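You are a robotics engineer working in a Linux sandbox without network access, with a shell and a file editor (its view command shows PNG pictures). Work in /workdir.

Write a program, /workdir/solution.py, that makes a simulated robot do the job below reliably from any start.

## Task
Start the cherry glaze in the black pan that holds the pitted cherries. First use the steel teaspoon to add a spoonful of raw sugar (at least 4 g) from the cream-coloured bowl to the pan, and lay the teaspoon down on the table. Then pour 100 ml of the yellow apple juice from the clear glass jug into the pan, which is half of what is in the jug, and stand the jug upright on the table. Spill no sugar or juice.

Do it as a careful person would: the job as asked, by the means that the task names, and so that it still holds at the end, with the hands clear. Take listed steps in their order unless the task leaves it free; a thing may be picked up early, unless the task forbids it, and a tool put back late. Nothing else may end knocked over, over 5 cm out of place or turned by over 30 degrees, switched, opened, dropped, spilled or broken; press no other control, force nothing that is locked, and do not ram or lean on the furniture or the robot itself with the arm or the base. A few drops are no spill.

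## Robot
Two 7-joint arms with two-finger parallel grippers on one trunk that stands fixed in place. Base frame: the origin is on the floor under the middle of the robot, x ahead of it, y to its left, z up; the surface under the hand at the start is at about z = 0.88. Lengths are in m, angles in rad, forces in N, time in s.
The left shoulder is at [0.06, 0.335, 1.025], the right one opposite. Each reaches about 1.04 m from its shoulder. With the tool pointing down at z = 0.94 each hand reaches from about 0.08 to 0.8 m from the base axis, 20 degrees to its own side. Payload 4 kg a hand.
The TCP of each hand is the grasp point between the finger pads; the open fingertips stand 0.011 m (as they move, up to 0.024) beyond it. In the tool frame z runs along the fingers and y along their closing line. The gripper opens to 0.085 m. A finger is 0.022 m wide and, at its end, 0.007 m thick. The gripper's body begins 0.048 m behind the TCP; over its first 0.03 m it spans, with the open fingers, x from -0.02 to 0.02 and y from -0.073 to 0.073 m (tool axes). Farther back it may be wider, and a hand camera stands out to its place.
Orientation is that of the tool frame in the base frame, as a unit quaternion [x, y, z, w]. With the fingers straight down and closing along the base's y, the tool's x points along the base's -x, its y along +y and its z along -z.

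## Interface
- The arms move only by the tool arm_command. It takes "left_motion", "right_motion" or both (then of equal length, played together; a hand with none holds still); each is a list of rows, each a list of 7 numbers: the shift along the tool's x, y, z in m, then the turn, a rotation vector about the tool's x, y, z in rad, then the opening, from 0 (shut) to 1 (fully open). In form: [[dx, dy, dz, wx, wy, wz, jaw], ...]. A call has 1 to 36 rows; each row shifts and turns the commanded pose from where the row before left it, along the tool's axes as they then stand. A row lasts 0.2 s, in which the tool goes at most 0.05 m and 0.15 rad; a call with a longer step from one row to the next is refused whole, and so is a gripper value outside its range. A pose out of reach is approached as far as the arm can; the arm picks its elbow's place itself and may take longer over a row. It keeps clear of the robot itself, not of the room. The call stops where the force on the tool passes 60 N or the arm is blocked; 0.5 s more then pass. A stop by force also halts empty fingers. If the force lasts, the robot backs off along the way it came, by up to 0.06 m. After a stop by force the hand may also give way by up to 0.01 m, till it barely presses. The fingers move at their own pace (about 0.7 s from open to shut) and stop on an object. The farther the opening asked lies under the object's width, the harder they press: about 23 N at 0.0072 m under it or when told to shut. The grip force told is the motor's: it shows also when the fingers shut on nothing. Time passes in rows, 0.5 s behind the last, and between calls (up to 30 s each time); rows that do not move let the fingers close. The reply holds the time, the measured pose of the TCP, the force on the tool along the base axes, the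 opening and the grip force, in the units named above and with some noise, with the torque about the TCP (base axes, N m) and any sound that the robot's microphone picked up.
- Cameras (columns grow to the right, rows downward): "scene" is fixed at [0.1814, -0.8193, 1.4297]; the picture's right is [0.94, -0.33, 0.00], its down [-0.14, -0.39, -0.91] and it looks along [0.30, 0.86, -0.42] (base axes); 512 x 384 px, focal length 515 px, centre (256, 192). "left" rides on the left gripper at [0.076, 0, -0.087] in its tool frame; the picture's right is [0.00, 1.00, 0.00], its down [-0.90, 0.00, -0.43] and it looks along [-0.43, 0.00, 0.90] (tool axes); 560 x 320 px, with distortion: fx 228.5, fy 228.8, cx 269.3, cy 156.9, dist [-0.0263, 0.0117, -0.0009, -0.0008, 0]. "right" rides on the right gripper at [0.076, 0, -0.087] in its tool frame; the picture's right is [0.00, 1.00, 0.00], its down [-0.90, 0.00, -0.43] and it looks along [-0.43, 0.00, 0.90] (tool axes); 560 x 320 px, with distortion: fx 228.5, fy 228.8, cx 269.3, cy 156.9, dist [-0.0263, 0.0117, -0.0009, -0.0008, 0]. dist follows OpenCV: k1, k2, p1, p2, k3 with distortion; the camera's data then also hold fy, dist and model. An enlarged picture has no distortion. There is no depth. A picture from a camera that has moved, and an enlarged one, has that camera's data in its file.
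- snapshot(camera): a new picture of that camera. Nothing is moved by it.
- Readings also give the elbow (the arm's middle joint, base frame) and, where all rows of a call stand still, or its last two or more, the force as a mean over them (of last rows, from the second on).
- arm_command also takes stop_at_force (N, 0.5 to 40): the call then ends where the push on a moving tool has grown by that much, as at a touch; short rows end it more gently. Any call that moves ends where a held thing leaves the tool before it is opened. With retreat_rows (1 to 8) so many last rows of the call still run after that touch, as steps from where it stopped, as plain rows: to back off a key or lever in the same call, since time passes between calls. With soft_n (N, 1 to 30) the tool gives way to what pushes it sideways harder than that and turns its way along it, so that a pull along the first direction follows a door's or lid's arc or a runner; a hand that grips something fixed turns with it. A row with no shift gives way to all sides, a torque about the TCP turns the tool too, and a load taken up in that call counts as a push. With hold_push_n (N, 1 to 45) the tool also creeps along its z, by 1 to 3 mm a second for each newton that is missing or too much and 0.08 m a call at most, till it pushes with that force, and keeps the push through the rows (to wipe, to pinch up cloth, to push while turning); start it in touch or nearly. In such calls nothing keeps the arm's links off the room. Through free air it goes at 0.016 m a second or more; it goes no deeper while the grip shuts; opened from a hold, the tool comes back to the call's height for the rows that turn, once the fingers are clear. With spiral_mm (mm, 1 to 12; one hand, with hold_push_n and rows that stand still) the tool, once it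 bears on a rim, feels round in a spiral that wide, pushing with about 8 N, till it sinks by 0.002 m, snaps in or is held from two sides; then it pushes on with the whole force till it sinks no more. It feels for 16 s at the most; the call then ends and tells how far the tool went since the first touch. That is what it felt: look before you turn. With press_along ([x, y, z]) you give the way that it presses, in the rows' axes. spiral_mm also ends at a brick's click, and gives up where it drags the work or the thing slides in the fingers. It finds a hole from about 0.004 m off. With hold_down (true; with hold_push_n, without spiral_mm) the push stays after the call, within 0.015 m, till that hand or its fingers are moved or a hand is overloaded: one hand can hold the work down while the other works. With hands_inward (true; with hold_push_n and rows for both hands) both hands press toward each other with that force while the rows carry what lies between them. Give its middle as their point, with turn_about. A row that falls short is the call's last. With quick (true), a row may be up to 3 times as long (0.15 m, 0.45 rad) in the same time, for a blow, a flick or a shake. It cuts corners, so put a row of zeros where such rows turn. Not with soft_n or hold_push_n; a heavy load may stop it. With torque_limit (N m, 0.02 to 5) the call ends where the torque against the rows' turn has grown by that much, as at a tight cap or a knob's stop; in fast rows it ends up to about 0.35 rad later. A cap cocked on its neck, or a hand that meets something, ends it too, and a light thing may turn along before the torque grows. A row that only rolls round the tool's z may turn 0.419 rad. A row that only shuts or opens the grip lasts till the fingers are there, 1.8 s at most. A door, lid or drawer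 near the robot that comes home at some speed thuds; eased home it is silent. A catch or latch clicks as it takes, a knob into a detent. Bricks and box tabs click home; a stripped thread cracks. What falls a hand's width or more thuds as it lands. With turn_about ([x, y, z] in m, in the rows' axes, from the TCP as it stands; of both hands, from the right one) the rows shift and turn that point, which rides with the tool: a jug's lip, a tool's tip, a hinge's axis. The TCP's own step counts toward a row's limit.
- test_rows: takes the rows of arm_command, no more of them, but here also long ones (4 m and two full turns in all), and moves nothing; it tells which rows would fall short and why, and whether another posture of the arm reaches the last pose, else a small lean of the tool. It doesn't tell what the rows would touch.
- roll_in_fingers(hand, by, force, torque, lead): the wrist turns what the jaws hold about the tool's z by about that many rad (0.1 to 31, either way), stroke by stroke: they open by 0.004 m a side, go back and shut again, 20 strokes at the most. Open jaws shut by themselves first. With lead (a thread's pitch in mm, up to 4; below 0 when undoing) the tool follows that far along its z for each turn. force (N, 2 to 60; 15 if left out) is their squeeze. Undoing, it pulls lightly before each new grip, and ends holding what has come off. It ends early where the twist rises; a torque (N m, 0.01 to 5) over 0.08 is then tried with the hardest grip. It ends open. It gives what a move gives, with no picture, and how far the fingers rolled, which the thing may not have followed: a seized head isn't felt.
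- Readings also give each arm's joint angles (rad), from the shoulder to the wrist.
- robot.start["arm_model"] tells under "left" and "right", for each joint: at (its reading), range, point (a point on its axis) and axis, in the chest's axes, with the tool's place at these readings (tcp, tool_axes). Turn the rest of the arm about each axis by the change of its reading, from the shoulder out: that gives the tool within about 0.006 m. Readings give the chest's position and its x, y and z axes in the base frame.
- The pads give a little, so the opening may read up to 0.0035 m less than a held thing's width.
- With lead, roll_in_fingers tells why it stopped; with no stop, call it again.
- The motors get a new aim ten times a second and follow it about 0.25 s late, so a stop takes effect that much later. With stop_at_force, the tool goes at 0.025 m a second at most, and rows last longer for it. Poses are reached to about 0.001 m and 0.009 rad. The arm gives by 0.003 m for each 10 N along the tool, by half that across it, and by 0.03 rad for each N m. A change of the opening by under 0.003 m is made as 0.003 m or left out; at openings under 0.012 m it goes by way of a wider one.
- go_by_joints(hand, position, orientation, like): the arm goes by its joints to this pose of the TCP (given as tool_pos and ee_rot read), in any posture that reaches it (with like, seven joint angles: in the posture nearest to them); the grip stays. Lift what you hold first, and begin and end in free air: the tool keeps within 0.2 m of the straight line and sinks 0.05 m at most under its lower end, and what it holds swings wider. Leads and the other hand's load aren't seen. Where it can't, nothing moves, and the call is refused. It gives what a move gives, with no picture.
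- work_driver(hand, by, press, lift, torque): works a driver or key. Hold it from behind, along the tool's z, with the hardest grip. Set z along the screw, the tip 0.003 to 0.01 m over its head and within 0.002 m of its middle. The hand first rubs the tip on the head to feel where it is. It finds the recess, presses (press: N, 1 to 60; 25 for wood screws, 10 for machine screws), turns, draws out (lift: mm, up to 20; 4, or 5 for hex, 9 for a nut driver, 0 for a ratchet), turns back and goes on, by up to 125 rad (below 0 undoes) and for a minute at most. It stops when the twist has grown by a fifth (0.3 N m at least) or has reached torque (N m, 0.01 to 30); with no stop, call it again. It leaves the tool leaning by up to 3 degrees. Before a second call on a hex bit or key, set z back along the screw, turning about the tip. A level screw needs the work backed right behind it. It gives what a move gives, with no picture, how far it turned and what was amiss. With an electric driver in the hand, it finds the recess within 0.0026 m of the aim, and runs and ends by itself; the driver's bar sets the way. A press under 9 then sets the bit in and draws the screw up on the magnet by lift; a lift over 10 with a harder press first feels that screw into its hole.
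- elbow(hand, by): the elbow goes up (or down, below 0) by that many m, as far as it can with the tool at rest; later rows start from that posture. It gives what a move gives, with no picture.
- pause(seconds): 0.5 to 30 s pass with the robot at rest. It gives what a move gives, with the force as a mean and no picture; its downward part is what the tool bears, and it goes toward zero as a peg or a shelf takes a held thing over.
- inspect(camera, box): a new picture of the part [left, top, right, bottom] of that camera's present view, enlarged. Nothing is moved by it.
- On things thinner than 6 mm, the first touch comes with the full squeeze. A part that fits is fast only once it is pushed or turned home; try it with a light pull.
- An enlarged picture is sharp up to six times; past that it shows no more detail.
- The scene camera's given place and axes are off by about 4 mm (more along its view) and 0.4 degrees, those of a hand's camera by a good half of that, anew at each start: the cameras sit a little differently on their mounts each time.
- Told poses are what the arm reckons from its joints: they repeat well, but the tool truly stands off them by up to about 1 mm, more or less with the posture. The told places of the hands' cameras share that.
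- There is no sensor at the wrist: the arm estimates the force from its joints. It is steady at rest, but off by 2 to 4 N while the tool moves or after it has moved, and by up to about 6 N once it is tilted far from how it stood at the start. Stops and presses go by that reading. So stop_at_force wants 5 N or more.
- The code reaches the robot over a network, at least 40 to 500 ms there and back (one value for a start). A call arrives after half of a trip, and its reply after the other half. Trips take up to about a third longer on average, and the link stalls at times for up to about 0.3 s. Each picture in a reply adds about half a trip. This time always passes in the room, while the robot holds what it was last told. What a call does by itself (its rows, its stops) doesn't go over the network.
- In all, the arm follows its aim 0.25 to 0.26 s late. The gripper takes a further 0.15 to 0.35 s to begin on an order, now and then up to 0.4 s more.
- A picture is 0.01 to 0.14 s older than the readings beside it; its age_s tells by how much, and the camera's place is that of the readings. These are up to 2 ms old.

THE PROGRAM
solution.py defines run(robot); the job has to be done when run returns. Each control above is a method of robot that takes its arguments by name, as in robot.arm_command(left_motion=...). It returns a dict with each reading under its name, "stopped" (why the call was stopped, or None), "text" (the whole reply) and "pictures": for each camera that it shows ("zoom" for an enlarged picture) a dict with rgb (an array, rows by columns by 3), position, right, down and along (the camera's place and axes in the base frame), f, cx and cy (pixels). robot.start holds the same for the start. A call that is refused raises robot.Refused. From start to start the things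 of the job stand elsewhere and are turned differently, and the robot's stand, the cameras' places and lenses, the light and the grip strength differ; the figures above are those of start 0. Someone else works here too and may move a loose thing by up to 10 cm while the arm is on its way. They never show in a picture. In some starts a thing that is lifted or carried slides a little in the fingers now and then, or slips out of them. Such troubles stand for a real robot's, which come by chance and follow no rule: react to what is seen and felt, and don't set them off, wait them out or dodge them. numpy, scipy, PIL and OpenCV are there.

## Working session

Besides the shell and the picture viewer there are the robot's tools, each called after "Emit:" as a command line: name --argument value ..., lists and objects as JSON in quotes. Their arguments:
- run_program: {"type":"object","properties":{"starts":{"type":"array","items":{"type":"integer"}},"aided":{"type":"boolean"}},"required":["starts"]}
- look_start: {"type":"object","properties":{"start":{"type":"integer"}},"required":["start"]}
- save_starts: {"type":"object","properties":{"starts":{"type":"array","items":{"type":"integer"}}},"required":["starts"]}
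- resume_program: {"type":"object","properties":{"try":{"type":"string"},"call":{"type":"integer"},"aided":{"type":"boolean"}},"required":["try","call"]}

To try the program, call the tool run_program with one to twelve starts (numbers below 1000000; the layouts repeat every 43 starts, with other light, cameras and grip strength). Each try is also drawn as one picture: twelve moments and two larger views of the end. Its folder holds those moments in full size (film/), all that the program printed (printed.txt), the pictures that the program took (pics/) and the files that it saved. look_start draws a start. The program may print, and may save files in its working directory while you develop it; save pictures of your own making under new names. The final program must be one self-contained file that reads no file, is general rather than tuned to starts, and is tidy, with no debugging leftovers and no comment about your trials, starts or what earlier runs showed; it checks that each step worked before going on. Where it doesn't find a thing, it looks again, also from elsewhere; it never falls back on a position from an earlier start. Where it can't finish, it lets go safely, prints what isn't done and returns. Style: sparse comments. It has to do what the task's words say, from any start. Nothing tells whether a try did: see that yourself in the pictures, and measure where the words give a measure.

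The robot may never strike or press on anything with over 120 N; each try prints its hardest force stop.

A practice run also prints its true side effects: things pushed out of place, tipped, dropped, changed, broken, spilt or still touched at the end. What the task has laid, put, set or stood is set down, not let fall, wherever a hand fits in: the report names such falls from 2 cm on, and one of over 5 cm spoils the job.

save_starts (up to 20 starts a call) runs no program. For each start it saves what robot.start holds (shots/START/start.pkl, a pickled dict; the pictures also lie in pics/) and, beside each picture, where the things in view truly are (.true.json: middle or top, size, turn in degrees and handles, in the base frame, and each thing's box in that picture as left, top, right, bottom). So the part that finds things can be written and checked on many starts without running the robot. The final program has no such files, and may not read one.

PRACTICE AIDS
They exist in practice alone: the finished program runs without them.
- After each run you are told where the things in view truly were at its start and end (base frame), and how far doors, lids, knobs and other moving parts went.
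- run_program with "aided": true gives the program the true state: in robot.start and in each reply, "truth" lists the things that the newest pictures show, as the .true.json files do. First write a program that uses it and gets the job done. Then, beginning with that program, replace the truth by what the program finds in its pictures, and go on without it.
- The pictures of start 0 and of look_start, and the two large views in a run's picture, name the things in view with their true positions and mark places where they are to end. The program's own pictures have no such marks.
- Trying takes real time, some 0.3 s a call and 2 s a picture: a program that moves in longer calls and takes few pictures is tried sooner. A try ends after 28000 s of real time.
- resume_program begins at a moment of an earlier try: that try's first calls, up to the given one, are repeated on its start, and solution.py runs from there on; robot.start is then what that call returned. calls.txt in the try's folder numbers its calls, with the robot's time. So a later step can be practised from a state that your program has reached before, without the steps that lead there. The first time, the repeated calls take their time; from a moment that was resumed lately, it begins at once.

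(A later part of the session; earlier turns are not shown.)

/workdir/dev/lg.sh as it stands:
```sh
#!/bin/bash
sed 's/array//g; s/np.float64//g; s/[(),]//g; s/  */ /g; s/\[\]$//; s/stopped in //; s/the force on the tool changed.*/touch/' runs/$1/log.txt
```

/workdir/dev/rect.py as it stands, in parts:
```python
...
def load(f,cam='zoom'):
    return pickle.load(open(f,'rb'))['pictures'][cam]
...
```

Emit:
run_program --starts '[86,87,88,89,90,91]' --aided true

```text
start 86: the program ran to its end; ended at 164 s after 95 calls; force stops 0; side effects: none; picture: runs/029_start86/film.png
truly, at the start (base frame, m): teaspoon middle [0.352, 0.289, 0.887], turned -20.0 degrees; cream sugar bowl middle [0.56, 0.15, 0.905], turned -90.0 degrees; black pan middle [0.48, -0.145, 0.933], turned -90.0 degrees; wooden table top [0.6, 0.0, 0.88], turned -90.0 degrees; glass juice jug middle [0.58, -0.313, 0.948], turned -90.0 degrees; pitted cherry middle [0.427, -0.029, 0.895], turned -2.0 degrees; pitted cherry middle [0.455, -0.028, 0.895], turned -78.0 degrees; pitted cherry middle [0.437, -0.007, 0.895], turned -30.0 degrees; pitted cherry middle [0.486, -0.031, 0.896], turned -159.0 degrees; pitted cherry middle [0.469, -0.002, 0.895], turned -103.0 degrees; pitted cherry middle [0.455, 0.014, 0.895], turned 32.0 degrees; pitted cherry middle [0.494, -0.004, 0.895], turned 180.0 degrees; pitted cherry middle [0.527, -0.047, 0.895], turned 81.0 degrees; pitted cherry middle [0.518, -0.026, 0.895], turned 127.0 degrees; pitted cherry middle [0.481, 0.021, 0.895], turned -51.0 degrees; pitted cherry middle [0.55, -0.054, 0.895], turned 153.0 degrees
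truly, at the end (base frame, m): teaspoon middle [0.389, 0.298, 0.887], turned -105.0 degrees; cream sugar bowl middle [0.56, 0.149, 0.905], turned -90.0 degrees; black pan middle [0.48, -0.145, 0.933], turned -90.0 degrees; wooden table top [0.6, 0.0, 0.88], turned -90.0 degrees; glass juice jug middle [0.579, -0.31, 0.948], turned -92.0 degrees; lime middle [0.75, -0.395, 0.924], turned -87.0 degrees; lime middle [0.783, -0.342, 0.925], turned -92.0 degrees; lime middle [0.764, -0.471, 0.925], turned -90.0 degrees; green apple middle [0.811, -0.415, 0.935], turned -90.0 degrees; pitted cherry middle [0.51, -0.112, 0.897], turned 14.0 degrees; steel stone dish middle [0.655, 0.44, 0.895], turned -90.0 degrees; red cherry middle [0.655, 0.293, 0.896], turned 160.0 degrees; red cherry middle [0.673, 0.313, 0.896], turned 110.0 degrees; green apple middle [0.859, -0.348, 0.936], turned -90.0 degrees; red cherry middle [0.661, 0.267, 0.896], turned -149.0 degrees; lime middle [0.864, -0.437, 0.961], turned -75.0 degrees
Done, with 101 ml of juice poured
t 163.4

start 87: the program ran to its end; ended at 175 s after 95 calls; force stops 0; side effects: none; picture: runs/029_start87/film.png
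truly, at the start (base frame, m): teaspoon middle [0.397, 0.4, 0.887], turned -88.0 degrees; cream sugar bowl middle [0.61, 0.2, 0.905], turned -90.0 degrees; black pan middle [0.53, -0.095, 0.933], turned -90.0 degrees; wooden table top [0.65, 0.05, 0.88], turned -90.0 degrees; glass juice jug middle [0.63, -0.263, 0.948], turned -90.0 degrees; pitted cherry middle [0.477, 0.021, 0.895], turned -2.0 degrees; pitted cherry middle [0.505, 0.022, 0.895], turned -78.0 degrees; pitted cherry middle [0.536, 0.019, 0.896], turned -159.0 degrees; pitted cherry middle [0.487, 0.043, 0.895], turned -30.0 degrees; pitted cherry middle [0.577, 0.003, 0.895], turned 81.0 degrees; pitted cherry middle [0.519, 0.048, 0.895], turned -103.0 degrees; pitted cherry middle [0.6, -0.004, 0.895], turned 153.0 degrees; pitted cherry middle [0.568, 0.024, 0.895], turned 127.0 degrees; pitted cherry middle [0.544, 0.046, 0.895], turned 180.0 degrees; pitted cherry middle [0.505, 0.064, 0.895], turned 32.0 degrees; pitted cherry middle [0.593, 0.022, 0.895], turned 50.0 degrees
truly, at the end (base frame, m): teaspoon middle [0.45, 0.4, 0.887], turned -105.0 degrees; cream sugar bowl middle [0.609, 0.197, 0.905], turned -91.0 degrees; black pan middle [0.53, -0.095, 0.933], turned -90.0 degrees; wooden table top [0.65, 0.05, 0.88], turned -90.0 degrees; glass juice jug middle [0.632, -0.259, 0.948], turned -90.0 degrees; lime middle [0.8, -0.345, 0.924], turned -87.0 degrees; lime middle [0.833, -0.292, 0.925], turned -92.0 degrees; lime middle [0.814, -0.421, 0.925], turned -90.0 degrees; green apple middle [0.861, -0.365, 0.935], turned -90.0 degrees; green apple middle [0.909, -0.298, 0.936], turned -90.0 degrees; lime middle [0.914, -0.387, 0.961], turned -75.0 degrees; red cherry middle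 [0.705, 0.343, 0.896], turned 160.0 degrees; green apple middle [0.896, -0.442, 0.934], turned -90.0 degrees; red cherry middle [0.711, 0.317, 0.896], turned -149.0 degrees; pitted cherry middle [0.609, -0.003, 0.896], turned 52.0 degrees; red cherry middle [0.723, 0.363, 0.896], turned 110.0 degrees
Done, with 106 ml of juice poured
t 173.8

start 88: the program ran to its end; ended at 155 s after 93 calls; force stops 0; side effects: none; picture: runs/029_start88/film.png
truly, at the start (base frame, m): teaspoon middle [0.46, 0.339, 0.887], turned -127.0 degrees; cream sugar bowl middle [0.61, 0.2, 0.905], turned -90.0 degrees; black pan middle [0.53, -0.095, 0.933], turned -90.0 degrees; wooden table top [0.65, 0.05, 0.88], turned -90.0 degrees; glass juice jug middle [0.63, -0.263, 0.948], turned -90.0 degrees; pitted cherry middle [0.477, 0.021, 0.895], turned -2.0 degrees; pitted cherry middle [0.505, 0.022, 0.895], turned -78.0 degrees; pitted cherry middle [0.487, 0.043, 0.895], turned -30.0 degrees; pitted cherry middle [0.536, 0.019, 0.896], turned -159.0 degrees; pitted cherry middle [0.519, 0.048, 0.895], turned -103.0 degrees; pitted cherry middle [0.505, 0.064, 0.895], turned 32.0 degrees; pitted cherry middle [0.544, 0.046, 0.895], turned 180.0 degrees; pitted cherry middle [0.577, 0.003, 0.895], turned 81.0 degrees; pitted cherry middle [0.568, 0.024, 0.895], turned 127.0 degrees; pitted cherry middle [0.531, 0.071, 0.895], turned -51.0 degrees; pitted cherry middle [0.6, -0.004, 0.895], turned 153.0 degrees
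truly, at the end (base frame, m): teaspoon middle [0.461, 0.339, 0.887], turned -105.0 degrees; cream sugar bowl middle [0.61, 0.2, 0.905], turned -90.0 degrees; black pan middle [0.53, -0.095, 0.933], turned -90.0 degrees; wooden table top [0.65, 0.05, 0.88], turned -90.0 degrees; glass juice jug middle [0.629, -0.26, 0.948], turned -90.0 degrees; lime middle [0.8, -0.345, 0.924], turned -87.0 degrees; lime middle [0.833, -0.292, 0.925], turned -92.0 degrees; lime middle [0.814, -0.421, 0.925], turned -90.0 degrees; green apple middle [0.861, -0.365, 0.935], turned -90.0 degrees; pitted cherry middle [0.53, -0.084, 0.895], turned -171.0 degrees; pitted cherry middle [0.571, -0.031, 0.909], turned 103.0 degrees; green apple middle [0.909, -0.298, 0.936], turned -90.0 degrees; lime middle [0.914, -0.387, 0.961], turned -75.0 degrees; red cherry middle [0.705, 0.343, 0.896], turned 160.0 degrees; green apple middle [0.896, -0.442, 0.934], turned -90.0 degrees; pitted cherry middle [0.534, -0.016, 0.899], turned -121.0 degrees
Done, with 96 ml of juice poured
t 153.9

start 89: the program ran to its end; ended at 234 s after 129 calls; force stops 0; side effects: none; picture: runs/029_start89/film.png
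truly, at the start (base frame, m): teaspoon middle [0.486, 0.335, 0.887], turned -156.0 degrees; cream sugar bowl middle [0.66, 0.15, 0.905], turned -90.0 degrees; black pan middle [0.58, -0.145, 0.933], turned -90.0 degrees; wooden table top [0.7, 0.0, 0.88], turned -90.0 degrees; glass juice jug middle [0.68, -0.313, 0.948], turned -90.0 degrees; pitted cherry middle [0.555, 0.014, 0.895], turned 32.0 degrees; pitted cherry middle [0.537, -0.007, 0.895], turned -30.0 degrees; pitted cherry middle [0.581, 0.021, 0.895], turned -51.0 degrees; pitted cherry middle [0.527, -0.029, 0.895], turned -2.0 degrees; pitted cherry middle [0.569, -0.002, 0.895], turned -103.0 degrees; pitted cherry middle [0.555, -0.028, 0.895], turned -78.0 degrees; pitted cherry middle [0.594, -0.004, 0.895], turned 180.0 degrees; pitted cherry middle [0.613, 0.013, 0.895], turned -143.0 degrees; pitted cherry middle [0.586, -0.031, 0.896], turned -159.0 degrees; pitted cherry middle [0.633, -0.002, 0.895], turned 102.0 degrees; pitted cherry middle [0.618, -0.026, 0.895], turned 127.0 degrees
truly, at the end (base frame, m): teaspoon middle [0.501, 0.33, 0.887], turned -105.0 degrees; cream sugar bowl middle [0.66, 0.15, 0.905], turned -91.0 degrees; black pan middle [0.58, -0.145, 0.933], turned -90.0 degrees; wooden table top [0.7, 0.0, 0.88], turned -90.0 degrees; glass juice jug middle [0.679, -0.311, 0.948], turned -94.0 degrees; lime middle [0.85, -0.395, 0.924], turned -87.0 degrees; lime middle [0.883, -0.342, 0.925], turned -92.0 degrees; lime middle [0.864, -0.471, 0.925], turned -90.0 degrees; green apple middle [0.911, -0.415, 0.935], turned -90.0 degrees; pitted cherry middle [0.598, -0.096, 0.897], turned 166.0 degrees; green apple middle [0.959, -0.348, 0.936], turned -90.0 degrees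; lime middle [0.964, -0.437, 0.961], turned -75.0 degrees; pitted cherry middle [0.548, -0.084, 0.895], turned -175.0 degrees; green apple middle [0.946, -0.492, 0.934], turned -90.0 degrees; pitted cherry middle [0.651, -0.051, 0.895], turned 173.0 degrees; pitted cherry middle [0.597, -0.042, 0.896], turned 125.0 degrees
Trouble: the teaspoon has slipped
Done, with 104 ml of juice poured
t 233.2

start 90: the program ran to its end; ended at 150 s after 95 calls; force stops 0; side effects: spilled 21 ml or g; something was spilt; picture: runs/029_start90/film.png
truly, at the start (base frame, m): teaspoon middle [0.495, 0.364, 0.887], turned 169.0 degrees; cream sugar bowl middle [0.549, 0.175, 0.905], turned -180.0 degrees; black pan middle [0.53, -0.095, 0.933], turned -90.0 degrees; wooden table top [0.65, 0.05, 0.88], turned -90.0 degrees; glass juice jug middle [0.63, -0.263, 0.948], turned -90.0 degrees; pitted cherry middle [0.487, 0.043, 0.895], turned -30.0 degrees; pitted cherry middle [0.505, 0.064, 0.895], turned 32.0 degrees; pitted cherry middle [0.477, 0.021, 0.895], turned -2.0 degrees; pitted cherry middle [0.531, 0.071, 0.895], turned -51.0 degrees; pitted cherry middle [0.519, 0.048, 0.895], turned -103.0 degrees; pitted cherry middle [0.505, 0.022, 0.895], turned -78.0 degrees; pitted cherry middle [0.544, 0.046, 0.895], turned 180.0 degrees; pitted cherry middle [0.563, 0.063, 0.895], turned -143.0 degrees; pitted cherry middle [0.536, 0.019, 0.896], turned -159.0 degrees; pitted cherry middle [0.568, 0.024, 0.895], turned 127.0 degrees; pitted cherry middle [0.583, 0.048, 0.895], turned 102.0 degrees
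truly, at the end (base frame, m): teaspoon middle [0.494, 0.361, 0.887], turned -106.0 degrees; cream sugar bowl middle [0.547, 0.171, 0.905], turned 178.0 degrees; black pan middle [0.53, -0.095, 0.933], turned -90.0 degrees; wooden table top [0.65, 0.05, 0.88], turned -90.0 degrees; glass juice jug middle [0.632, -0.262, 0.948], turned -90.0 degrees; lime middle [0.8, -0.345, 0.924], turned -87.0 degrees; lime middle [0.833, -0.292, 0.925], turned -92.0 degrees; lime middle [0.814, -0.421, 0.925], turned -90.0 degrees; green apple middle [0.861, -0.365, 0.935], turned -90.0 degrees; pitted cherry middle [0.512, -0.082, 0.895], turned -17.0 degrees; green apple middle [0.909, -0.298, 0.936], turned -90.0 degrees; lime middle [0.914, -0.387, 0.961], turned -75.0 degrees; pitted cherry middle [0.497, -0.048, 0.896], turned 176.0 degrees; red cherry middle [0.705, 0.343, 0.896], turned 160.0 degrees; green apple middle [0.896, -0.442, 0.934], turned -90.0 degrees; red cherry middle [0.711, 0.317, 0.896], turned -149.0 degrees
Done, with 102 ml of juice poured
t 149.6

start 91: the program ran to its end; ended at 175 s after 100 calls; force stops 0; side effects: none; picture: runs/029_start91/film.png
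truly, at the start (base frame, m): teaspoon middle [0.382, 0.305, 0.887], turned 101.0 degrees; cream sugar bowl middle [0.61, 0.25, 0.905], turned -90.0 degrees; black pan middle [0.53, -0.045, 0.933], turned -90.0 degrees; wooden table top [0.65, 0.1, 0.88], turned -90.0 degrees; glass juice jug middle [0.63, -0.213, 0.948], turned -90.0 degrees; pitted cherry middle [0.477, 0.072, 0.895], turned -2.0 degrees; pitted cherry middle [0.505, 0.072, 0.895], turned -78.0 degrees; pitted cherry middle [0.505, 0.114, 0.895], turned 32.0 degrees; pitted cherry middle [0.487, 0.093, 0.895], turned -30.0 degrees; pitted cherry middle [0.531, 0.121, 0.895], turned -51.0 degrees; pitted cherry middle [0.536, 0.069, 0.896], turned -159.0 degrees; pitted cherry middle [0.519, 0.098, 0.895], turned -103.0 degrees; pitted cherry middle [0.544, 0.096, 0.895], turned 180.0 degrees; pitted cherry middle [0.563, 0.113, 0.895], turned -143.0 degrees; pitted cherry middle [0.577, 0.053, 0.895], turned 81.0 degrees; pitted cherry middle [0.568, 0.074, 0.895], turned 127.0 degrees
truly, at the end (base frame, m): teaspoon middle [0.446, 0.305, 0.887], turned -107.0 degrees; cream sugar bowl middle [0.609, 0.248, 0.905], turned -90.0 degrees; black pan middle [0.53, -0.045, 0.933], turned -90.0 degrees; wooden table top [0.65, 0.1, 0.88], turned -90.0 degrees; glass juice jug middle [0.629, -0.211, 0.948], turned -90.0 degrees; lime middle [0.8, -0.294, 0.924], turned -87.0 degrees; lime middle [0.834, -0.242, 0.925], turned -92.0 degrees; lime middle [0.814, -0.371, 0.925], turned -90.0 degrees; green apple middle [0.861, -0.315, 0.935], turned -90.0 degrees; pitted cherry middle [0.552, -0.013, 0.896], turned -60.0 degrees; green apple middle [0.909, -0.248, 0.936], turned -90.0 degrees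; lime middle [0.914, -0.337, 0.961], turned -75.0 degrees; red cherry middle [0.705, 0.393, 0.896], turned 160.0 degrees; pitted cherry middle [0.522, 0.023, 0.897], turned 153.0 degrees; pitted cherry middle [0.552, 0.032, 0.896], turned 58.0 degrees; red cherry middle [0.711, 0.367, 0.896], turned -149.0 degrees
The left arm keeps its posture: it found no way there; nothing moved
Done, with 103 ml of juice poured
t 174.6
```

```bash
cd /workdir && dev/lg.sh 029_start89 | cut -c1-170 && dev/lg.sh 029_start91 | cut -c1-170 | head -40; ls runs/029_start90 runs/029_start90/film
```

```text
 0.0 -- Sugar.work
 6.2 #003 find_spoon [3.1 1. ] 1.4 0 [48.9 33.6] [0.73 0.78]
 6.2 #003 find_bowl [3.2 0.5] [0.81 0.86]
 6.2 #003 find_pan [ 4.4 -0.1] [0.94 1.0]
 9.8 #004 find_spoon [1.9 2.9] 0.5 0 [48.8 33.8] [0.95 1.0]
 11.8 #005 camera_offset -1.6 [[-2.5 0.7]]
 11.8 #005 find_spoon [3. 1.1] -0.1 0 [48.9 33.6] [0.92 1.0]
 11.8 #005 spoon_in_hand [ 0.1 0. -1.2] [0.8 0.8 0.1] 'true' [ 3.2 -0.2 0. ] 0 
 13.9 #005 find_clear_spot [50. 33.5] [ 1.1 -0.1] 
 18.9 stop row 14 left hand: touch
 21.7 grip left 0 0.0079 z 1.6
 25.3 #006 spoon_in_hand [-0.3 -2.5 -9.1] [-3.5 7. -0.9] 'true' [ 3.2 -1.5 -4.9] 8 
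 32.3 #007 find_bowl [0.7 3.1] [1.0 0.99]
 45.4 -- FAILED
 45.4 -- Sugar.put_down
 56.0 stop row 19 left hand: touch
 57.8 grip left 0.22 0.0188 z -0.3
 63.0 #008 find_spoon [2.4 2.6] 1.5 0 [49.3 33.7] [0.86 1.0]
 63.0 -- Sugar.work
 66.0 #009 find_spoon [2.5 2.2] 1.4 0 [49.3 33.6] [0.88 1.0]
 66.0 #009 find_bowl [3.1 0.3] [0.83 0.88]
 66.0 #009 find_pan [4. 0.] [0.94 0.98]
 69.9 #010 find_spoon [2.1 3.7] 0.2 0 [49.3 33.8] [0.94 1.0]
 72.4 #011 camera_offset -1.0 [[-2. 0.]]
 72.4 #011 find_spoon [2.4 2.7] 0.9 0 [49.3 33.7] [0.93 0.99]
 72.4 #011 spoon_in_hand [ 0. 0.1 -0.3] [-3.2 0.3 -0.1] 'true' [ 3.6 -0.3 0. ] 0 
 74.6 #011 find_clear_spot [50. 33.5] [ 0.7 -0.2] 
 79.2 stop row 12 left hand: touch
 82.2 grip left 0 0.0083 z 1.7
 85.0 #012 spoon_in_hand [-0.1 -1. 2. ] [-3.3 -1.5 -0.4] 'true' [3.6 0. 1. ] 2 
 93.8 #013 find_bowl [0.8 3.3] [1.0 0.99]
 107.4 #014 spoon_load 0.7 'true' [ 3.4 0.1 -0.2] 2 
 112.3 #015 find_pan [0.7 3. ] [0.79 0.9]
 112.3 #016 spoon_load 0.69 'true' [ 3.6 -0.3 1.7] 2 
 129.5 #017 spoon_load 0.01 'true' [2.9 0.2 0. ] 2 
 129.5 -- Sugar.put_down
 142.9 stop row 19 left hand: touch
 144.7 grip left 0.22 0.0188 z 0.3
 149.7 #018 find_spoon None 
 153.1 #019 find_spoon [1.6 2.1] 2.8 13 [50.3 33.2] [0.78 0.97]
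 153.1 -- Juice.work
 156.9 #020 find_juice [ 3.4 -2.2] [0.94 0.99]
 160.9 #021 find_juice [ 2. -1.6] [0.81 0.8]
 160.9 #022 find_jug_handle 86 90.0 [0.14 0.04]
 167.0 #023 juice_level [-0.7 0.8] 49.1 
 167.0 #024 find_pan [1.1 3.8] [0.84 0.98]
 167.0 #024 find_pan_handle 268 
 173.6 grip right 0 0.0112 z 0.6
 173.6 #025 juice_level [-0.1 0.8] 49.8 
 178.1 #026 jug_in_hand 0 [0.3 0.4 2.2] -0.0 'true' [ 0.1 -0.2 -0.3] -0.0 [0.99 0.0]
 182.7 #027 jug_in_hand 0 [0.1 0.5 1.4] 0.0 'true' [ 0.2 -0. 0.4] -0.3 [1.0 0.0]
 182.7 #028 find_pan [1.1 3.7] [0.85 0.96]
 189.4 #029 jug_in_hand 30 [0.1 0.5 1.4] 0.5 'true' [0.8 0.5 0.4] -0.5 [0.99 0.0]
 194.9 #030 jug_in_hand 46 [-0.6 0.4 2.3] 0.5 'true' [ 1. 0.2 -0.3] -0.3 [1.0 0.0]
 198.0 #031 jug_in_hand 48 [-0.5 0.5 1.6] 0.6 'true' [ 0.7 -0.2 0.2] -0.0 [1.0 0.0]
 198.0 pour from 200
 215.7 poured
 215.7 -- Juice.put_down
 219.9 #032 jug_in_hand 30 [-0.2 -0.1 -2.3] 0.4 'true' [ 1. 0.2 -0.1] -0.3 [0.98 2.9]
 228.8 stop row 3 right hand: touch
 230.9 grip right 0.6 0.0508 z 0.3
 230.9 #033 juice_level [-0.2 0.4] 23.4 
 233.2 end
 0.0 -- Sugar.work
 5.3 #003 find_spoon [-2.7 -0.8] -0.7 0 [37.9 30.4] [0.97 1.0]
 5.3 #003 find_bowl [-4.6 -1.4] [0.95 0.97]
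 5.3 #003 find_pan [-3.3 0.5] [0.86 1.0]
 16.3 #004 find_spoon [-2. -0.3] -0.3 0 [38. 30.5] [0.92 0.99]
 18.5 #005 camera_offset 4.0 [[ 4. -4.]]
 18.5 #005 find_spoon [1.3 0.4] -0.3 0 [38.3 30.5] [0.9 0.99]
 18.5 #005 spoon_in_hand [ 0. -0.2 -3.4] [-5.2 1.9 -0.3] 'true' [-0.1 1.4 0. ] 0 
 20.3 #005 find_clear_spot [44.5 30.5] [ 6.2 -0. ] 
 24.6 stop row 12 left hand: touch
 27.2 grip left 0 0.0081 z 1.4
 35.8 #006 spoon_in_hand [ 1. -0.6 0.8] [-8.3 -0.6 -0.9] 'true' [ 1.2 -0.8 0.1] 5 
 39.2 unwind [-2.8 -0.5 -2.4 1.8 -0.5 1.1 2.5] [-2.8 -0.3 -2.3 1.3 -0.4 1.8 2.2]
 44.1 #007 find_bowl [0.4 0.1] [0.99 0.99]
 56.4 #008 spoon_load 0.67 'true' [-0. 0.2 0. ] 6 
 61.9 #009 find_pan [ 0.3 -0.2] [0.84 0.9]
 61.9 #010 spoon_load 0.68 'true' [-1.2 -0.1 0.6] 6 
 78.3 #011 spoon_load 0.03 'true' [-1. -0.1 0.8] 7 
 78.3 -- Sugar.put_down
 90.9 stop row 20 left hand: touch
 92.6 grip left 0.22 0.0185 z -0.6
 102.2 unwind [-2.7 -0.4 -2.2 1.6 -0.5 1.4 2.4] [-0.7 0.3 -0.8 1.3 0.1 1.6 1.7]
 105.3 #012 find_spoon [-2.2 -0.6] 3.4 13 [44.4 30.4] [0.76 0.96]
 105.3 -- Juice.work
 109.4 #013 find_juice [1.9 1.3] [0.94 0.98]
 112.2 #014 find_juice [-1.2 0.4] [0.93 1.0]
 112.2 #015 find_jug_handle 90 90.0 [0.15 0.04]
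 117.2 #016 juice_level [-0.8 0.6] 51.4 
 117.2 #017 find_pan [-3.2 0.7] [0.78 0.82]
 117.2 #017 find_pan_handle 272 
 123.1 grip right 0 0.0112 z 1.2
 123.1 #018 juice_level [-0.7 0.4] 51.0 
 126.1 #019 jug_in_hand 0 [0.1 0.4 1.7] -0.0 'true' [ 1.1 -1. -0.5] -0.3 [0.99 0.0]
 130.3 #020 jug_in_hand 0 [-0.1 0.4 1.2] -0.0 'true' [ 1.1 -0.4 -0.1] -0.4 [1.0 0.0]
 130.3 #021 find_pan [-4. 1.8] [0.78 0.96]
 136.3 #022 jug_in_hand 30 [-0.4 -0.2 0.8] 0.2 'true' [ 0.2 -0.3 0.1] 0.0 [1.0 0.0]
 140.2 #023 jug_in_hand 46 [-0.3 0.2 0.8] 0.2 'true' [ 0.5 -0.9 0.2] -0.0 [1.0 0.0]
 142.9 #024 jug_in_hand 48 [-0.8 -0. 1.6] 0.0 'true' [ 0.3 -1.1 -0.2] -0.2 [1.0 0.0]
 142.9 pour from 200
 159.5 poured
runs/029_start90:
calls.txt
film
film.png
l_003.pkl
l_004.pkl
l_005.pkl
l_006.pkl
l_007.pkl
l_008.pkl
l_009.pkl
l_010.pkl
l_011.pkl
l_012.pkl
l_017.pkl
l_021.pkl
log.txt
pics
printed.txt
r_013.pkl
r_014.pkl
r_015.pkl
r_016.pkl
r_018.pkl
r_019.pkl
r_020.pkl
r_022.pkl
r_023.pkl
r_024.pkl
r_025.pkl
r_026.pkl
s_001.pkl
s_002.pkl
s_027.pkl
s_028.pkl
side_a.pkl
side_b.pkl
solution.py

runs/029_start90/film:
00_0s.png
01_6s.png
02_25s.png
03_41s.png
04_55s.png
05_69s.png
06_88s.png
07_98s.png
08_110s.png
09_123s.png
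10_146s.png
11_150s.png
```

View /workdir/runs/029_start90/film.png

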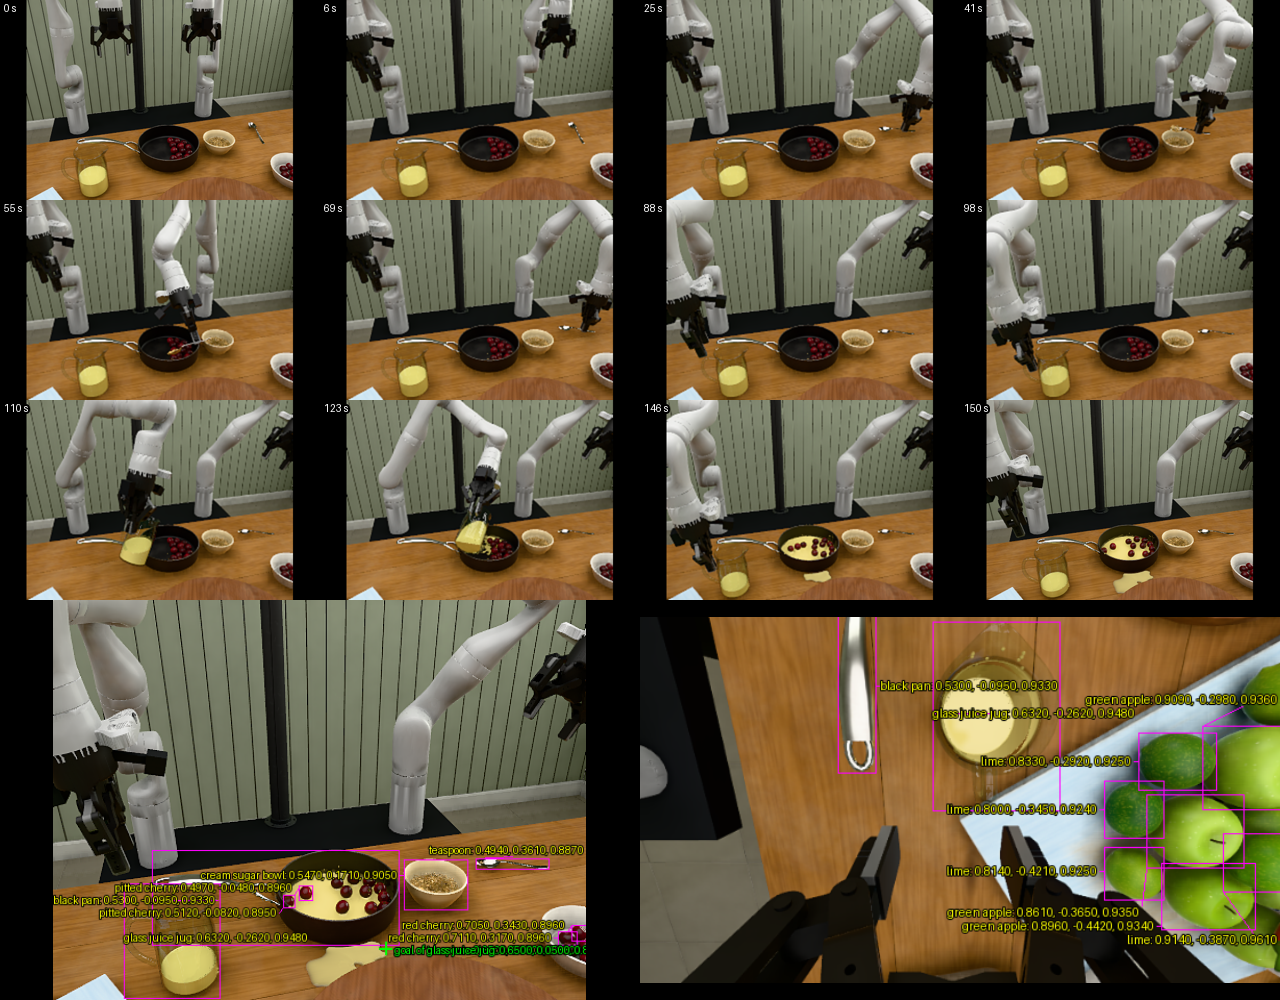

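```bash
cd /workdir && cat v/t10.py; cat dev/rect.py; python3 - <<'EOF'
import pickle,glob,numpy as np
for s in range(86,92):
    fs=sorted(glob.glob(f'/workdir/runs/029_start{s}/?_0*.pkl'),key=lambda f:f[-7:])
    print(s)
    for f in fs[-6:]:
        d=pickle.load(open(f,'rb')); pan=d['known']['black pan']; a=np.radians(pan['yaw']); P=np.array(pan['centre'][:2])-0.095*np.array([np.cos(a),np.sin(a)])
        ch=[np.array(t['centre'])-[*P,0.88] for t in d['truth'] or [] if t['name'].startswith('pitted')]
        print(' ',f[-9:],d['state']['time_s'],sorted((int(round(np.degrees(np.arctan2(c[1],c[0])))),int(round(1000*np.hypot(*c[:2])))) for c in ch))
EOF
```

```text
exec(open('dev/tp.py').read())
import sys
ims=[]
for f in sys.argv[1:]:
    f,*k=f.split(':')
    d=pickle.load(open('runs/'+f+'.pkl','rb')); c=d[k[0] if k else 'zoom']; P=places(d['known'])['pan']; v=View(c,[0,0,0])
    y,x=np.mgrid[0.09:-0.07:-0.0005,-0.02:0.13:0.0005]
    pts=np.dstack([x+P[0],y+P[1],0*x+0.888]); im=np.dstack([v.sample(c['rgb'][...,i],pts)[0] for i in (2,1,0)]).astype(np.uint8)
    cv2.circle(im,(40,180),170,(0,0,255),1); cv2.putText(im,f.replace('start',''),(4,14),0,0.5,(0,255,255),1); ims.append(im)
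while len(ims)%4: ims.append(ims[0]*0)
cv2.imwrite('v/a.png',np.vstack([np.hstack(ims[i:i+4]) for i in range(0,len(ims),4)]))
exec(open('dev/lib0.py').read())
def rect(c,O,U,V,ur,vr,res=0.0002,grid=0.01):
    us=np.arange(ur[0],ur[1],res); vs=np.arange(vr[1],vr[0],-res)
    uu,vv=np.meshgrid(us,vs)
    P=np.array(O)+uu.reshape(-1,1)*np.array(U)+vv.reshape(-1,1)*np.array(V)
    m=project(c,P).reshape(*uu.shape,2).astype(np.float32)-0.5
    im=cv2.remap(c['rgb'][:,:,::-1],m[...,0],m[...,1],cv2.INTER_CUBIC)
    if grid:
        o=im.copy()
        for u in np.arange(np.ceil(ur[0]/grid)*grid,ur[1],grid):
            x=int(round((u-ur[0])/res)); cv2.line(o,(x,0),(x,im.shape[0]),(255,255,0),1); cv2.putText(im,'%d'%round(u*1000),(x+1,10),0,0.35,(255,255,255),1)
        for v in np.arange(np.ceil(vr[0]/grid)*grid,vr[1],grid):
            y=int(round((vr[1]-v)/res)); cv2.line(o,(0,y),(im.shape[1],y),(255,255,0),1); cv2.putText(im,'%d'%round(v*1000),(0,y-1),0,0.35,(255,255,255),1)
        im=cv2.addWeighted(im,0.8,o,0.2,0)
    return im
def load(f,cam='zoom'):
    return pickle.load(open(f,'rb'))['pictures'][cam]
def loadpng(f):
    import json
    c={k:(np.array(v) if isinstance(v,list) else v) for k,v in json.load(open(f[:-4]+'.json')).items()}
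    c['rgb']=cv2.imread(f)[:,:,::-1].copy(); return c
86
  r_023.pkl 127.9 [(-3, 70), (4, 47), (19, 67), (32, 45), (72, 20), (73, 48), (103, 49), (111, 69), (135, 61), (139, 33), (158, 57)]
  r_024.pkl 130.9 [(-3, 70), (4, 47), (19, 67), (32, 45), (72, 20), (73, 48), (103, 49), (111, 69), (135, 61), (139, 33), (158, 57)]
  r_025.pkl 152.2 [(-180, 3), (-156, 45), (-96, 28), (-57, 59), (-3, 57), (16, 80), (55, 65), (83, 42), (132, 71), (173, 52)]
  r_026.pkl 161.3 [(-62, 53), (-60, 28), (-2, 65)]
  s_027.pkl 163.4 [(-63, 67)]
  s_028.pkl 163.4 [(-65, 67)]
87
  r_023.pkl 135.3 [(-3, 70), (4, 47), (19, 67), (32, 45), (42, 72), (62, 71), (72, 20), (73, 48), (103, 49), (139, 33), (158, 57)]
  r_024.pkl 138.8 [(-3, 70), (4, 47), (19, 67), (32, 45), (42, 72), (62, 71), (72, 20), (73, 48), (103, 49), (139, 33), (158, 57)]
  r_025.pkl 161.2 [(-157, 30), (-3, 53), (-1, 79), (31, 39), (37, 64), (45, 84), (49, 11), (66, 82), (91, 80), (134, 37), (140, 61)]
  r_026.pkl 171.4 [(-27, 38), (-3, 79), (5, 55)]
  s_027.pkl 173.8 [(-17, 28)]
  s_028.pkl 173.8 [(-17, 28), (-2, 79)]
88
  r_023.pkl 118.4 [(-3, 70), (4, 47), (19, 67), (32, 45), (42, 72), (72, 20), (73, 48), (103, 49), (135, 61), (139, 33), (158, 57)]
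  r_024.pkl 121.2 [(-3, 70), (4, 47), (19, 67), (32, 45), (42, 72), (72, 20), (73, 48), (103, 49), (135, 61), (139, 33), (158, 57)]
  r_025.pkl 142.2 [(-162, 47), (-150, 20), (-88, 75), (-45, 40), (-1, 57), (15, 34), (22, 72), (45, 83), (61, 60), (72, 25), (102, 43)]
  r_026.pkl 151.7 [(-90, 84), (-81, 20), (-42, 48)]
  s_027.pkl 153.9 [(-90, 84), (-77, 18), (-40, 50)]
  s_028.pkl 153.9 [(-90, 84), (-77, 17), (-38, 51)]
89
  r_030.pkl 194.9 [(-3, 70), (4, 47), (19, 67), (32, 45), (42, 72), (62, 71), (72, 20), (73, 48), (103, 49), (139, 33), (158, 57)]
  r_031.pkl 198.0 [(-3, 70), (4, 47), (19, 67), (32, 45), (42, 72), (62, 71), (72, 20), (73, 48), (103, 49), (139, 33), (158, 57)]
  r_032.pkl 219.9 [(-123, 49), (-50, 26), (-1, 76), (20, 52), (23, 83), (36, 31), (39, 82), (55, 68), (72, 84), (81, 62), (175, 52)]
  r_033.pkl 230.9 [(-133, 52), (-61, 46), (-1, 77)]
  s_034.pkl 233.2 [(-134, 47), (-72, 55), (-1, 77), (41, 9)]
  s_035.pkl 233.2 [(-135, 48), (-70, 52), (-1, 71), (27, 18)]
90
  r_023.pkl 115.3 [(-3, 70), (4, 47), (19, 67), (32, 45), (42, 72), (62, 71), (72, 20), (73, 48), (103, 49), (139, 33), (158, 57)]
  r_024.pkl 117.8 [(-3, 70), (4, 47), (19, 67), (32, 45), (42, 72), (62, 71), (72, 20), (73, 48), (103, 49), (139, 33), (158, 57)]
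  r_025.pkl 138.1 [(-158, 67), (-142, 16), (-123, 38), (-3, 78), (41, 57), (45, 88), (47, 21), (62, 82), (93, 52), (122, 25), (135, 65)]
  r_026.pkl 147.8 [(-120, 46), (-102, 84), (0, 80)]
  s_027.pkl 149.6 [(-124, 58), (-102, 84)]
  s_028.pkl 149.6 [(-125, 58), (-102, 84)]
91
  r_023.pkl 140.2 [(-2, 70), (4, 47), (19, 67), (32, 45), (42, 72), (62, 71), (72, 20), (73, 48), (103, 49), (139, 33), (157, 57)]
  r_024.pkl 142.9 [(-2, 70), (4, 47), (19, 67), (32, 45), (42, 72), (62, 71), (72, 20), (73, 48), (103, 49), (139, 33), (157, 57)]
  r_025.pkl 163.6 [(-165, 11), (-88, 47), (-54, 43), (-5, 38), (19, 81), (35, 49), (43, 86), (76, 88), (79, 60), (112, 38), (138, 66)]
  r_026.pkl 172.5 [(-111, 26), (-85, 70), (-54, 22), (-1, 65)]
  s_027.pkl 174.6 [(-113, 30), (-73, 68), (-46, 33)]
  s_028.pkl 174.6 [(-108, 29), (-71, 67), (-42, 31)]
```

```bash
cd /workdir && python3 v/t10.py 029_start86/r_024:cam 029_start87/r_024:cam 029_start89/r_031:cam 029_start90/r_024:cam 029_start86/r_025:cam 029_start87/r_025:cam 029_start89/r_032:cam 029_start90/r_025:cam 029_start86/l_011:cam 029_start87/l_011:cam 029_start89/l_017:cam 029_start90/l_011:cam
```

```text
(no output)
```

View /workdir/v/a.png

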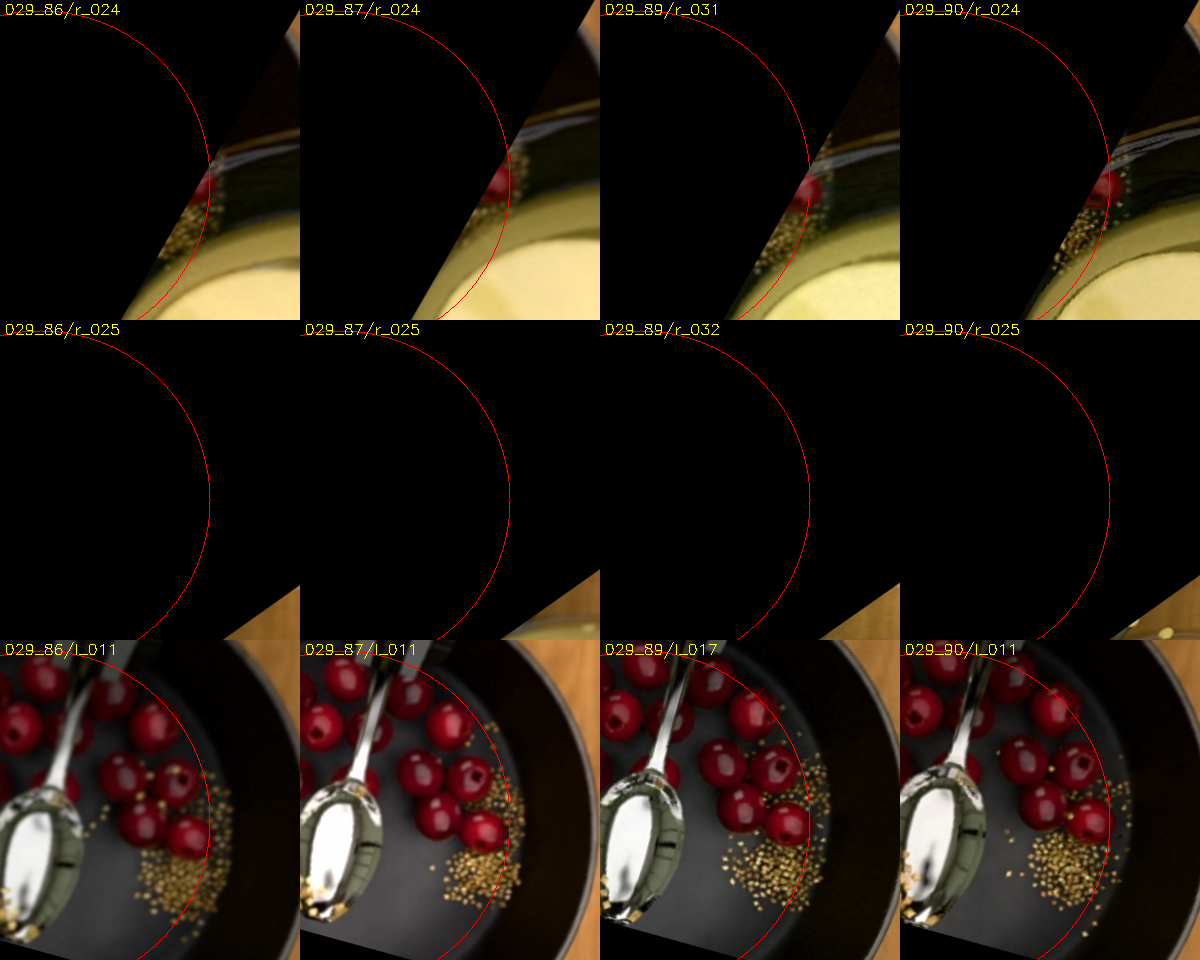

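```bash
cd /workdir && ls runs | tr '\n' ' '; echo; dev/lg.sh 029_start90 | grep -E 'find_pan |spoon_load|spoon_in_hand' | cut -c1-150; for s in 86 87 88 89 91; do echo $s; dev/lg.sh 029_start$s | grep -E 'find_pan |spoon_load' | tail -6 | head -4| cut -c1-150; done; ls dev v | tr '\n' ' '
```

```text
004_start2 005_start20 005_start21 005_start5 005_start6 006_start2 007_start1 008_start6 009_start1 010_start0 010_start1 010_start10 010_start11 010_start12 010_start2 010_start3 010_start4 010_start5 010_start7 010_start8 010_start9 011_start7 012_start1 013_start2 013_start7 014_start7 015_start7 016_start7 017_start7 018_start7 019_start7 020_start0 020_start11 020_start19 020_start22 020_start24 020_start27 020_start28 020_start3 020_start36 020_start41 020_start5 020_start9 021_start0 021_start11 021_start12 021_start13 021_start19 021_start22 021_start24 021_start27 021_start28 021_start3 021_start36 021_start41 022_start13 022_start22 022_start27 022_start28 022_start36 022_start41 022_start44 022_start45 022_start46 022_start47 022_start5 022_start9 023_start13 023_start22 023_start27 023_start28 023_start36 023_start41 023_start5 023_start9 024_start0 025_start0 026_start13 026_start19 026_start22 026_start23 026_start27 026_start28 026_start35 026_start36 026_start41 026_start5 026_start6 026_start9 027_start22 027_start41 027_start5 027_start6 028_start0 028_start23 028_start28 028_start9 029_start86 029_start87 029_start88 029_start89 029_start90 029_start91 
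 6.3 #003 find_pan [ 2.6 -0.8] [0.91 0.99]
 11.9 #005 spoon_in_hand [-0.2 -0.1 1.1] [-0.8 0.8 -0. ] 'true' [1.6 0.1 0. ] 0 
 24.9 #006 spoon_in_hand [-2. 0. 3.8] [-3.3 -3. -0.3] 'true' [2.4 0.7 0.8] 1 
 42.3 #008 spoon_load 0.61 'true' [3.8 1. 3.5] 4 
 47.0 #009 find_pan [0.7 4.3] [0.73 0.85]
 47.0 #010 spoon_load 0.62 'true' [3.5 0.4 2.8] 4 
 63.1 #011 spoon_load 0.05 'true' [3.8 0.8 2.3] 4 
 92.3 #017 find_pan [0.2 4. ] [0.74 0.84]
 105.6 #021 find_pan [0.4 3.9] [0.77 0.85]
86
 49.5 #008 spoon_load 0.77 'true' [-3.4 -1.4 0.3] 0 
 54.2 #009 find_pan [ 0. -5.] [0.8 0.92]
 54.2 #010 spoon_load 0.77 'true' [-3.5 -1.1 0.9] 1 
 71.2 #011 spoon_load 0.02 'true' [-3.3 -1.3 0.3] 0 
87
 47.6 #008 spoon_load 0.69 'true' [-1.5 -1.2 0.5] 1 
 53.8 #009 find_pan [ 0.7 -0.5] [0.64 0.96]
 53.8 #010 spoon_load 0.67 'true' [-1.4 -0.1 -0.5] 0 
 71.5 #011 spoon_load 0.05 'true' [-1.2 -0.3 -0. ] 0 
88
 42.1 #008 spoon_load 0.66 'true' [0.4 1.1 0.7] 1 
 46.7 #009 find_pan [-0.2 1.1] [0.81 0.92]
 46.7 #010 spoon_load 0.67 'true' [-0.8 0.3 -0.4] 1 
 63.0 #011 spoon_load 0.04 'true' [0.3 0.8 0. ] 1 
89
 107.4 #014 spoon_load 0.7 'true' [ 3.4 0.1 -0.2] 2 
 112.3 #015 find_pan [0.7 3. ] [0.79 0.9]
 112.3 #016 spoon_load 0.69 'true' [ 3.6 -0.3 1.7] 2 
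 129.5 #017 spoon_load 0.01 'true' [2.9 0.2 0. ] 2 
91
 56.4 #008 spoon_load 0.67 'true' [-0. 0.2 0. ] 6 
 61.9 #009 find_pan [ 0.3 -0.2] [0.84 0.9]
 61.9 #010 spoon_load 0.68 'true' [-1.2 -0.1 0.6] 6 
 78.3 #011 spoon_load 0.03 'true' [-1. -0.1 0.8] 7 
dev: build.py data.py e1.py e10.py e11.py e12.py e13.py e14.py e2.py e3.py e4.py e5.py e6.py e7.py e8.py e9.py kin.py lg.sh lib0.py mk.py mont.py p0_head.py p1_find.py p2_jug.py p3_arm.py p4_job.py reach2.py rect.py show.py side.py sub.py summ.py tile.py top.py tp.py var1.txt vol.py w_dev.py zz.sh  v: a.png b.png c.png fr.pkl lev.png list.txt pour.png t1.py t10.py t11.py t12.py t2.py t3.py t4.py t5.py t6.py t7.py t8.py t9.py 
```

```bash
cd /workdir && python3 - <<'EOF'
import glob,cv2,numpy as np,os
ims=[]
for r in sorted(glob.glob('runs/0*')):
    fs=sorted(glob.glob(r+'/film/*.png'))
    if not fs: continue
    im=cv2.imread(fs[-1])
    h=cv2.cvtColor(im,cv2.COLOR_BGR2HSV)
    print(r,os.path.basename(fs[-1]),im.shape,end=' | ')
EOF
```

```text
runs/004_start2 11_17s.png (400, 640, 3) | runs/005_start20 11_1s.png (400, 640, 3) | runs/005_start21 11_2s.png (400, 640, 3) | runs/005_start5 11_1s.png (400, 640, 3) | runs/005_start6 11_1s.png (400, 640, 3) | runs/006_start2 11_42s.png (400, 640, 3) | runs/007_start1 11_9s.png (400, 640, 3) | runs/008_start6 11_114s.png (400, 640, 3) | runs/009_start1 11_163s.png (400, 640, 3) | runs/010_start0 11_2s.png (400, 640, 3) | runs/010_start1 11_2s.png (400, 640, 3) | runs/010_start10 11_2s.png (400, 640, 3) | runs/010_start11 11_2s.png (400, 640, 3) | runs/010_start12 11_2s.png (400, 640, 3) | runs/010_start2 11_2s.png (400, 640, 3) | runs/010_start3 11_2s.png (400, 640, 3) | runs/010_start4 11_2s.png (400, 640, 3) | runs/010_start5 11_2s.png (400, 640, 3) | runs/010_start7 11_2s.png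 (400, 640, 3) | runs/010_start8 11_2s.png (400, 640, 3) | runs/010_start9 11_2s.png (400, 640, 3) | runs/011_start7 11_161s.png (400, 640, 3) | runs/012_start1 11_88s.png (400, 640, 3) | runs/013_start2 11_66s.png (400, 640, 3) | runs/013_start7 11_166s.png (400, 640, 3) | runs/014_start7 11_133s.png (400, 640, 3) | runs/015_start7 11_137s.png (400, 640, 3) | runs/016_start7 11_152s.png (400, 640, 3) | runs/017_start7 11_138s.png (400, 640, 3) | runs/018_start7 11_173s.png (400, 640, 3) | runs/019_start7 11_108s.png (400, 640, 3) | runs/020_start0 11_129s.png (400, 640, 3) | runs/020_start11 11_112s.png (400, 640, 3) | runs/020_start19 11_140s.png (400, 640, 3) | runs/020_start22 11_140s.png (400, 640, 3) | runs/020_start24 11_106s.png (400, 640, 3) | runs/020_start27 11_140s.png (400, 640, 3) | runs/020_start28 11_173s.png (400, 640, 3) | runs/020_start3 11_150s.png (400, 640, 3) | runs/020_start36 11_130s.png (400, 640, 3) | runs/020_start41 11_131s.png (400, 640, 3) | runs/020_start5 11_132s.png (400, 640, 3) | runs/020_start9 11_162s.png (400, 640, 3) | runs/021_start0 11_148s.png (400, 640, 3) | runs/021_start11 11_126s.png (400, 640, 3) | runs/021_start12 11_144s.png (400, 640, 3) | runs/021_start13 11_142s.png (400, 640, 3) | runs/021_start19 11_150s.png (400, 640, 3) | runs/021_start22 11_151s.png (400, 640, 3) | runs/021_start24 11_121s.png (400, 640, 3) | runs/021_start27 11_157s.png (400, 640, 3) | runs/021_start28 11_192s.png (400, 640, 3) | runs/021_start3 11_166s.png (400, 640, 3) | runs/021_start36 11_148s.png (400, 640, 3) | runs/021_start41 11_140s.png (400, 640, 3) | runs/022_start13 11_22s.png (400, 640, 3) | runs/022_start22 11_22s.png (400, 640, 3) | runs/022_start27 11_22s.png (400, 640, 3) | runs/022_start28 11_24s.png (400, 640, 3) | runs/022_start36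 11_20s.png (400, 640, 3) | runs/022_start41 11_19s.png (400, 640, 3) | runs/022_start44 11_26s.png (400, 640, 3) | runs/022_start45 11_19s.png (400, 640, 3) | runs/022_start46 11_26s.png (400, 640, 3) | runs/022_start47 11_21s.png (400, 640, 3) | runs/022_start5 11_17s.png (400, 640, 3) | runs/022_start9 11_26s.png (400, 640, 3) | runs/023_start13 11_21s.png (400, 640, 3) | runs/023_start22 11_89s.png (400, 640, 3) | runs/023_start27 11_114s.png (400, 640, 3) | runs/023_start28 11_142s.png (400, 640, 3) | runs/023_start36 11_58s.png (400, 640, 3) | runs/023_start41 11_114s.png (400, 640, 3) | runs/023_start5 11_110s.png (400, 640, 3) | runs/023_start9 11_145s.png (400, 640, 3) | runs/024_start0 11_54s.png (400, 640, 3) | runs/025_start0 11_131s.png (400, 640, 3) | runs/026_start13 11_216s.png (400, 640, 3) | runs/026_start19 11_210s.png (400, 640, 3) | runs/026_start22 11_212s.png (400, 640, 3) | runs/026_start23 11_255s.png (400, 640, 3) | runs/026_start27 11_228s.png (400, 640, 3) | runs/026_start28 11_236s.png (400, 640, 3) | runs/026_start35 11_207s.png (400, 640, 3) | runs/026_start36 11_221s.png (400, 640, 3) | runs/026_start41 11_231s.png (400, 640, 3) | runs/026_start5 11_100s.png (400, 640, 3) | runs/026_start6 11_225s.png (400, 640, 3) | runs/026_start9 11_252s.png (400, 640, 3) | runs/027_start22 11_92s.png (400, 640, 3) | runs/027_start41 11_147s.png (400, 640, 3) | runs/027_start5 11_141s.png (400, 640, 3) | runs/027_start6 11_84s.png (400, 640, 3) | runs/028_start0 11_72s.png (400, 640, 3) | runs/028_start23 11_94s.png (400, 640, 3) | runs/028_start28 11_1s.png (400, 640, 3) | runs/028_start9 11_1s.png (400, 640, 3) | runs/029_start86 11_164s.png (400, 640, 3) | runs/029_start87 11_175s.png (400, 640, 3) | runs/029_start88 11_155s.png (400, 640, 3) | runs/029_start89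 11_234s.png (400, 640, 3) | runs/029_start90 11_150s.png (400, 640, 3) | runs/029_start91 11_175s.png (400, 640, 3) | 
```

```bash
cd /workdir && python3 - <<'EOF'
import glob,cv2,numpy as np,os
ims=[]
for r in ['009_start1','011_start7','012_start1','013_start2','013_start7','014_start7','015_start7','016_start7','017_start7','018_start7','019_start7','021_start0','021_start11','021_start12','021_start19','021_start3','021_start24','028_start0','028_start23','029_start86','029_start87','029_start88','029_start89','029_start90','029_start91']:
    fs=sorted(glob.glob('runs/'+r+'/film/*.png'))
    im=cv2.imread(fs[-1])[180:400,200:480].copy()
    cv2.putText(im,r.replace('start',''),(4,14),0,0.5,(0,255,255),1); ims.append(im)
while len(ims)%5: ims.append(ims[0]*0)
cv2.imwrite('v/a.png',np.vstack([np.hstack(ims[i:i+5]) for i in range(0,len(ims),5)]))
EOF
```

```text
(no output)
```

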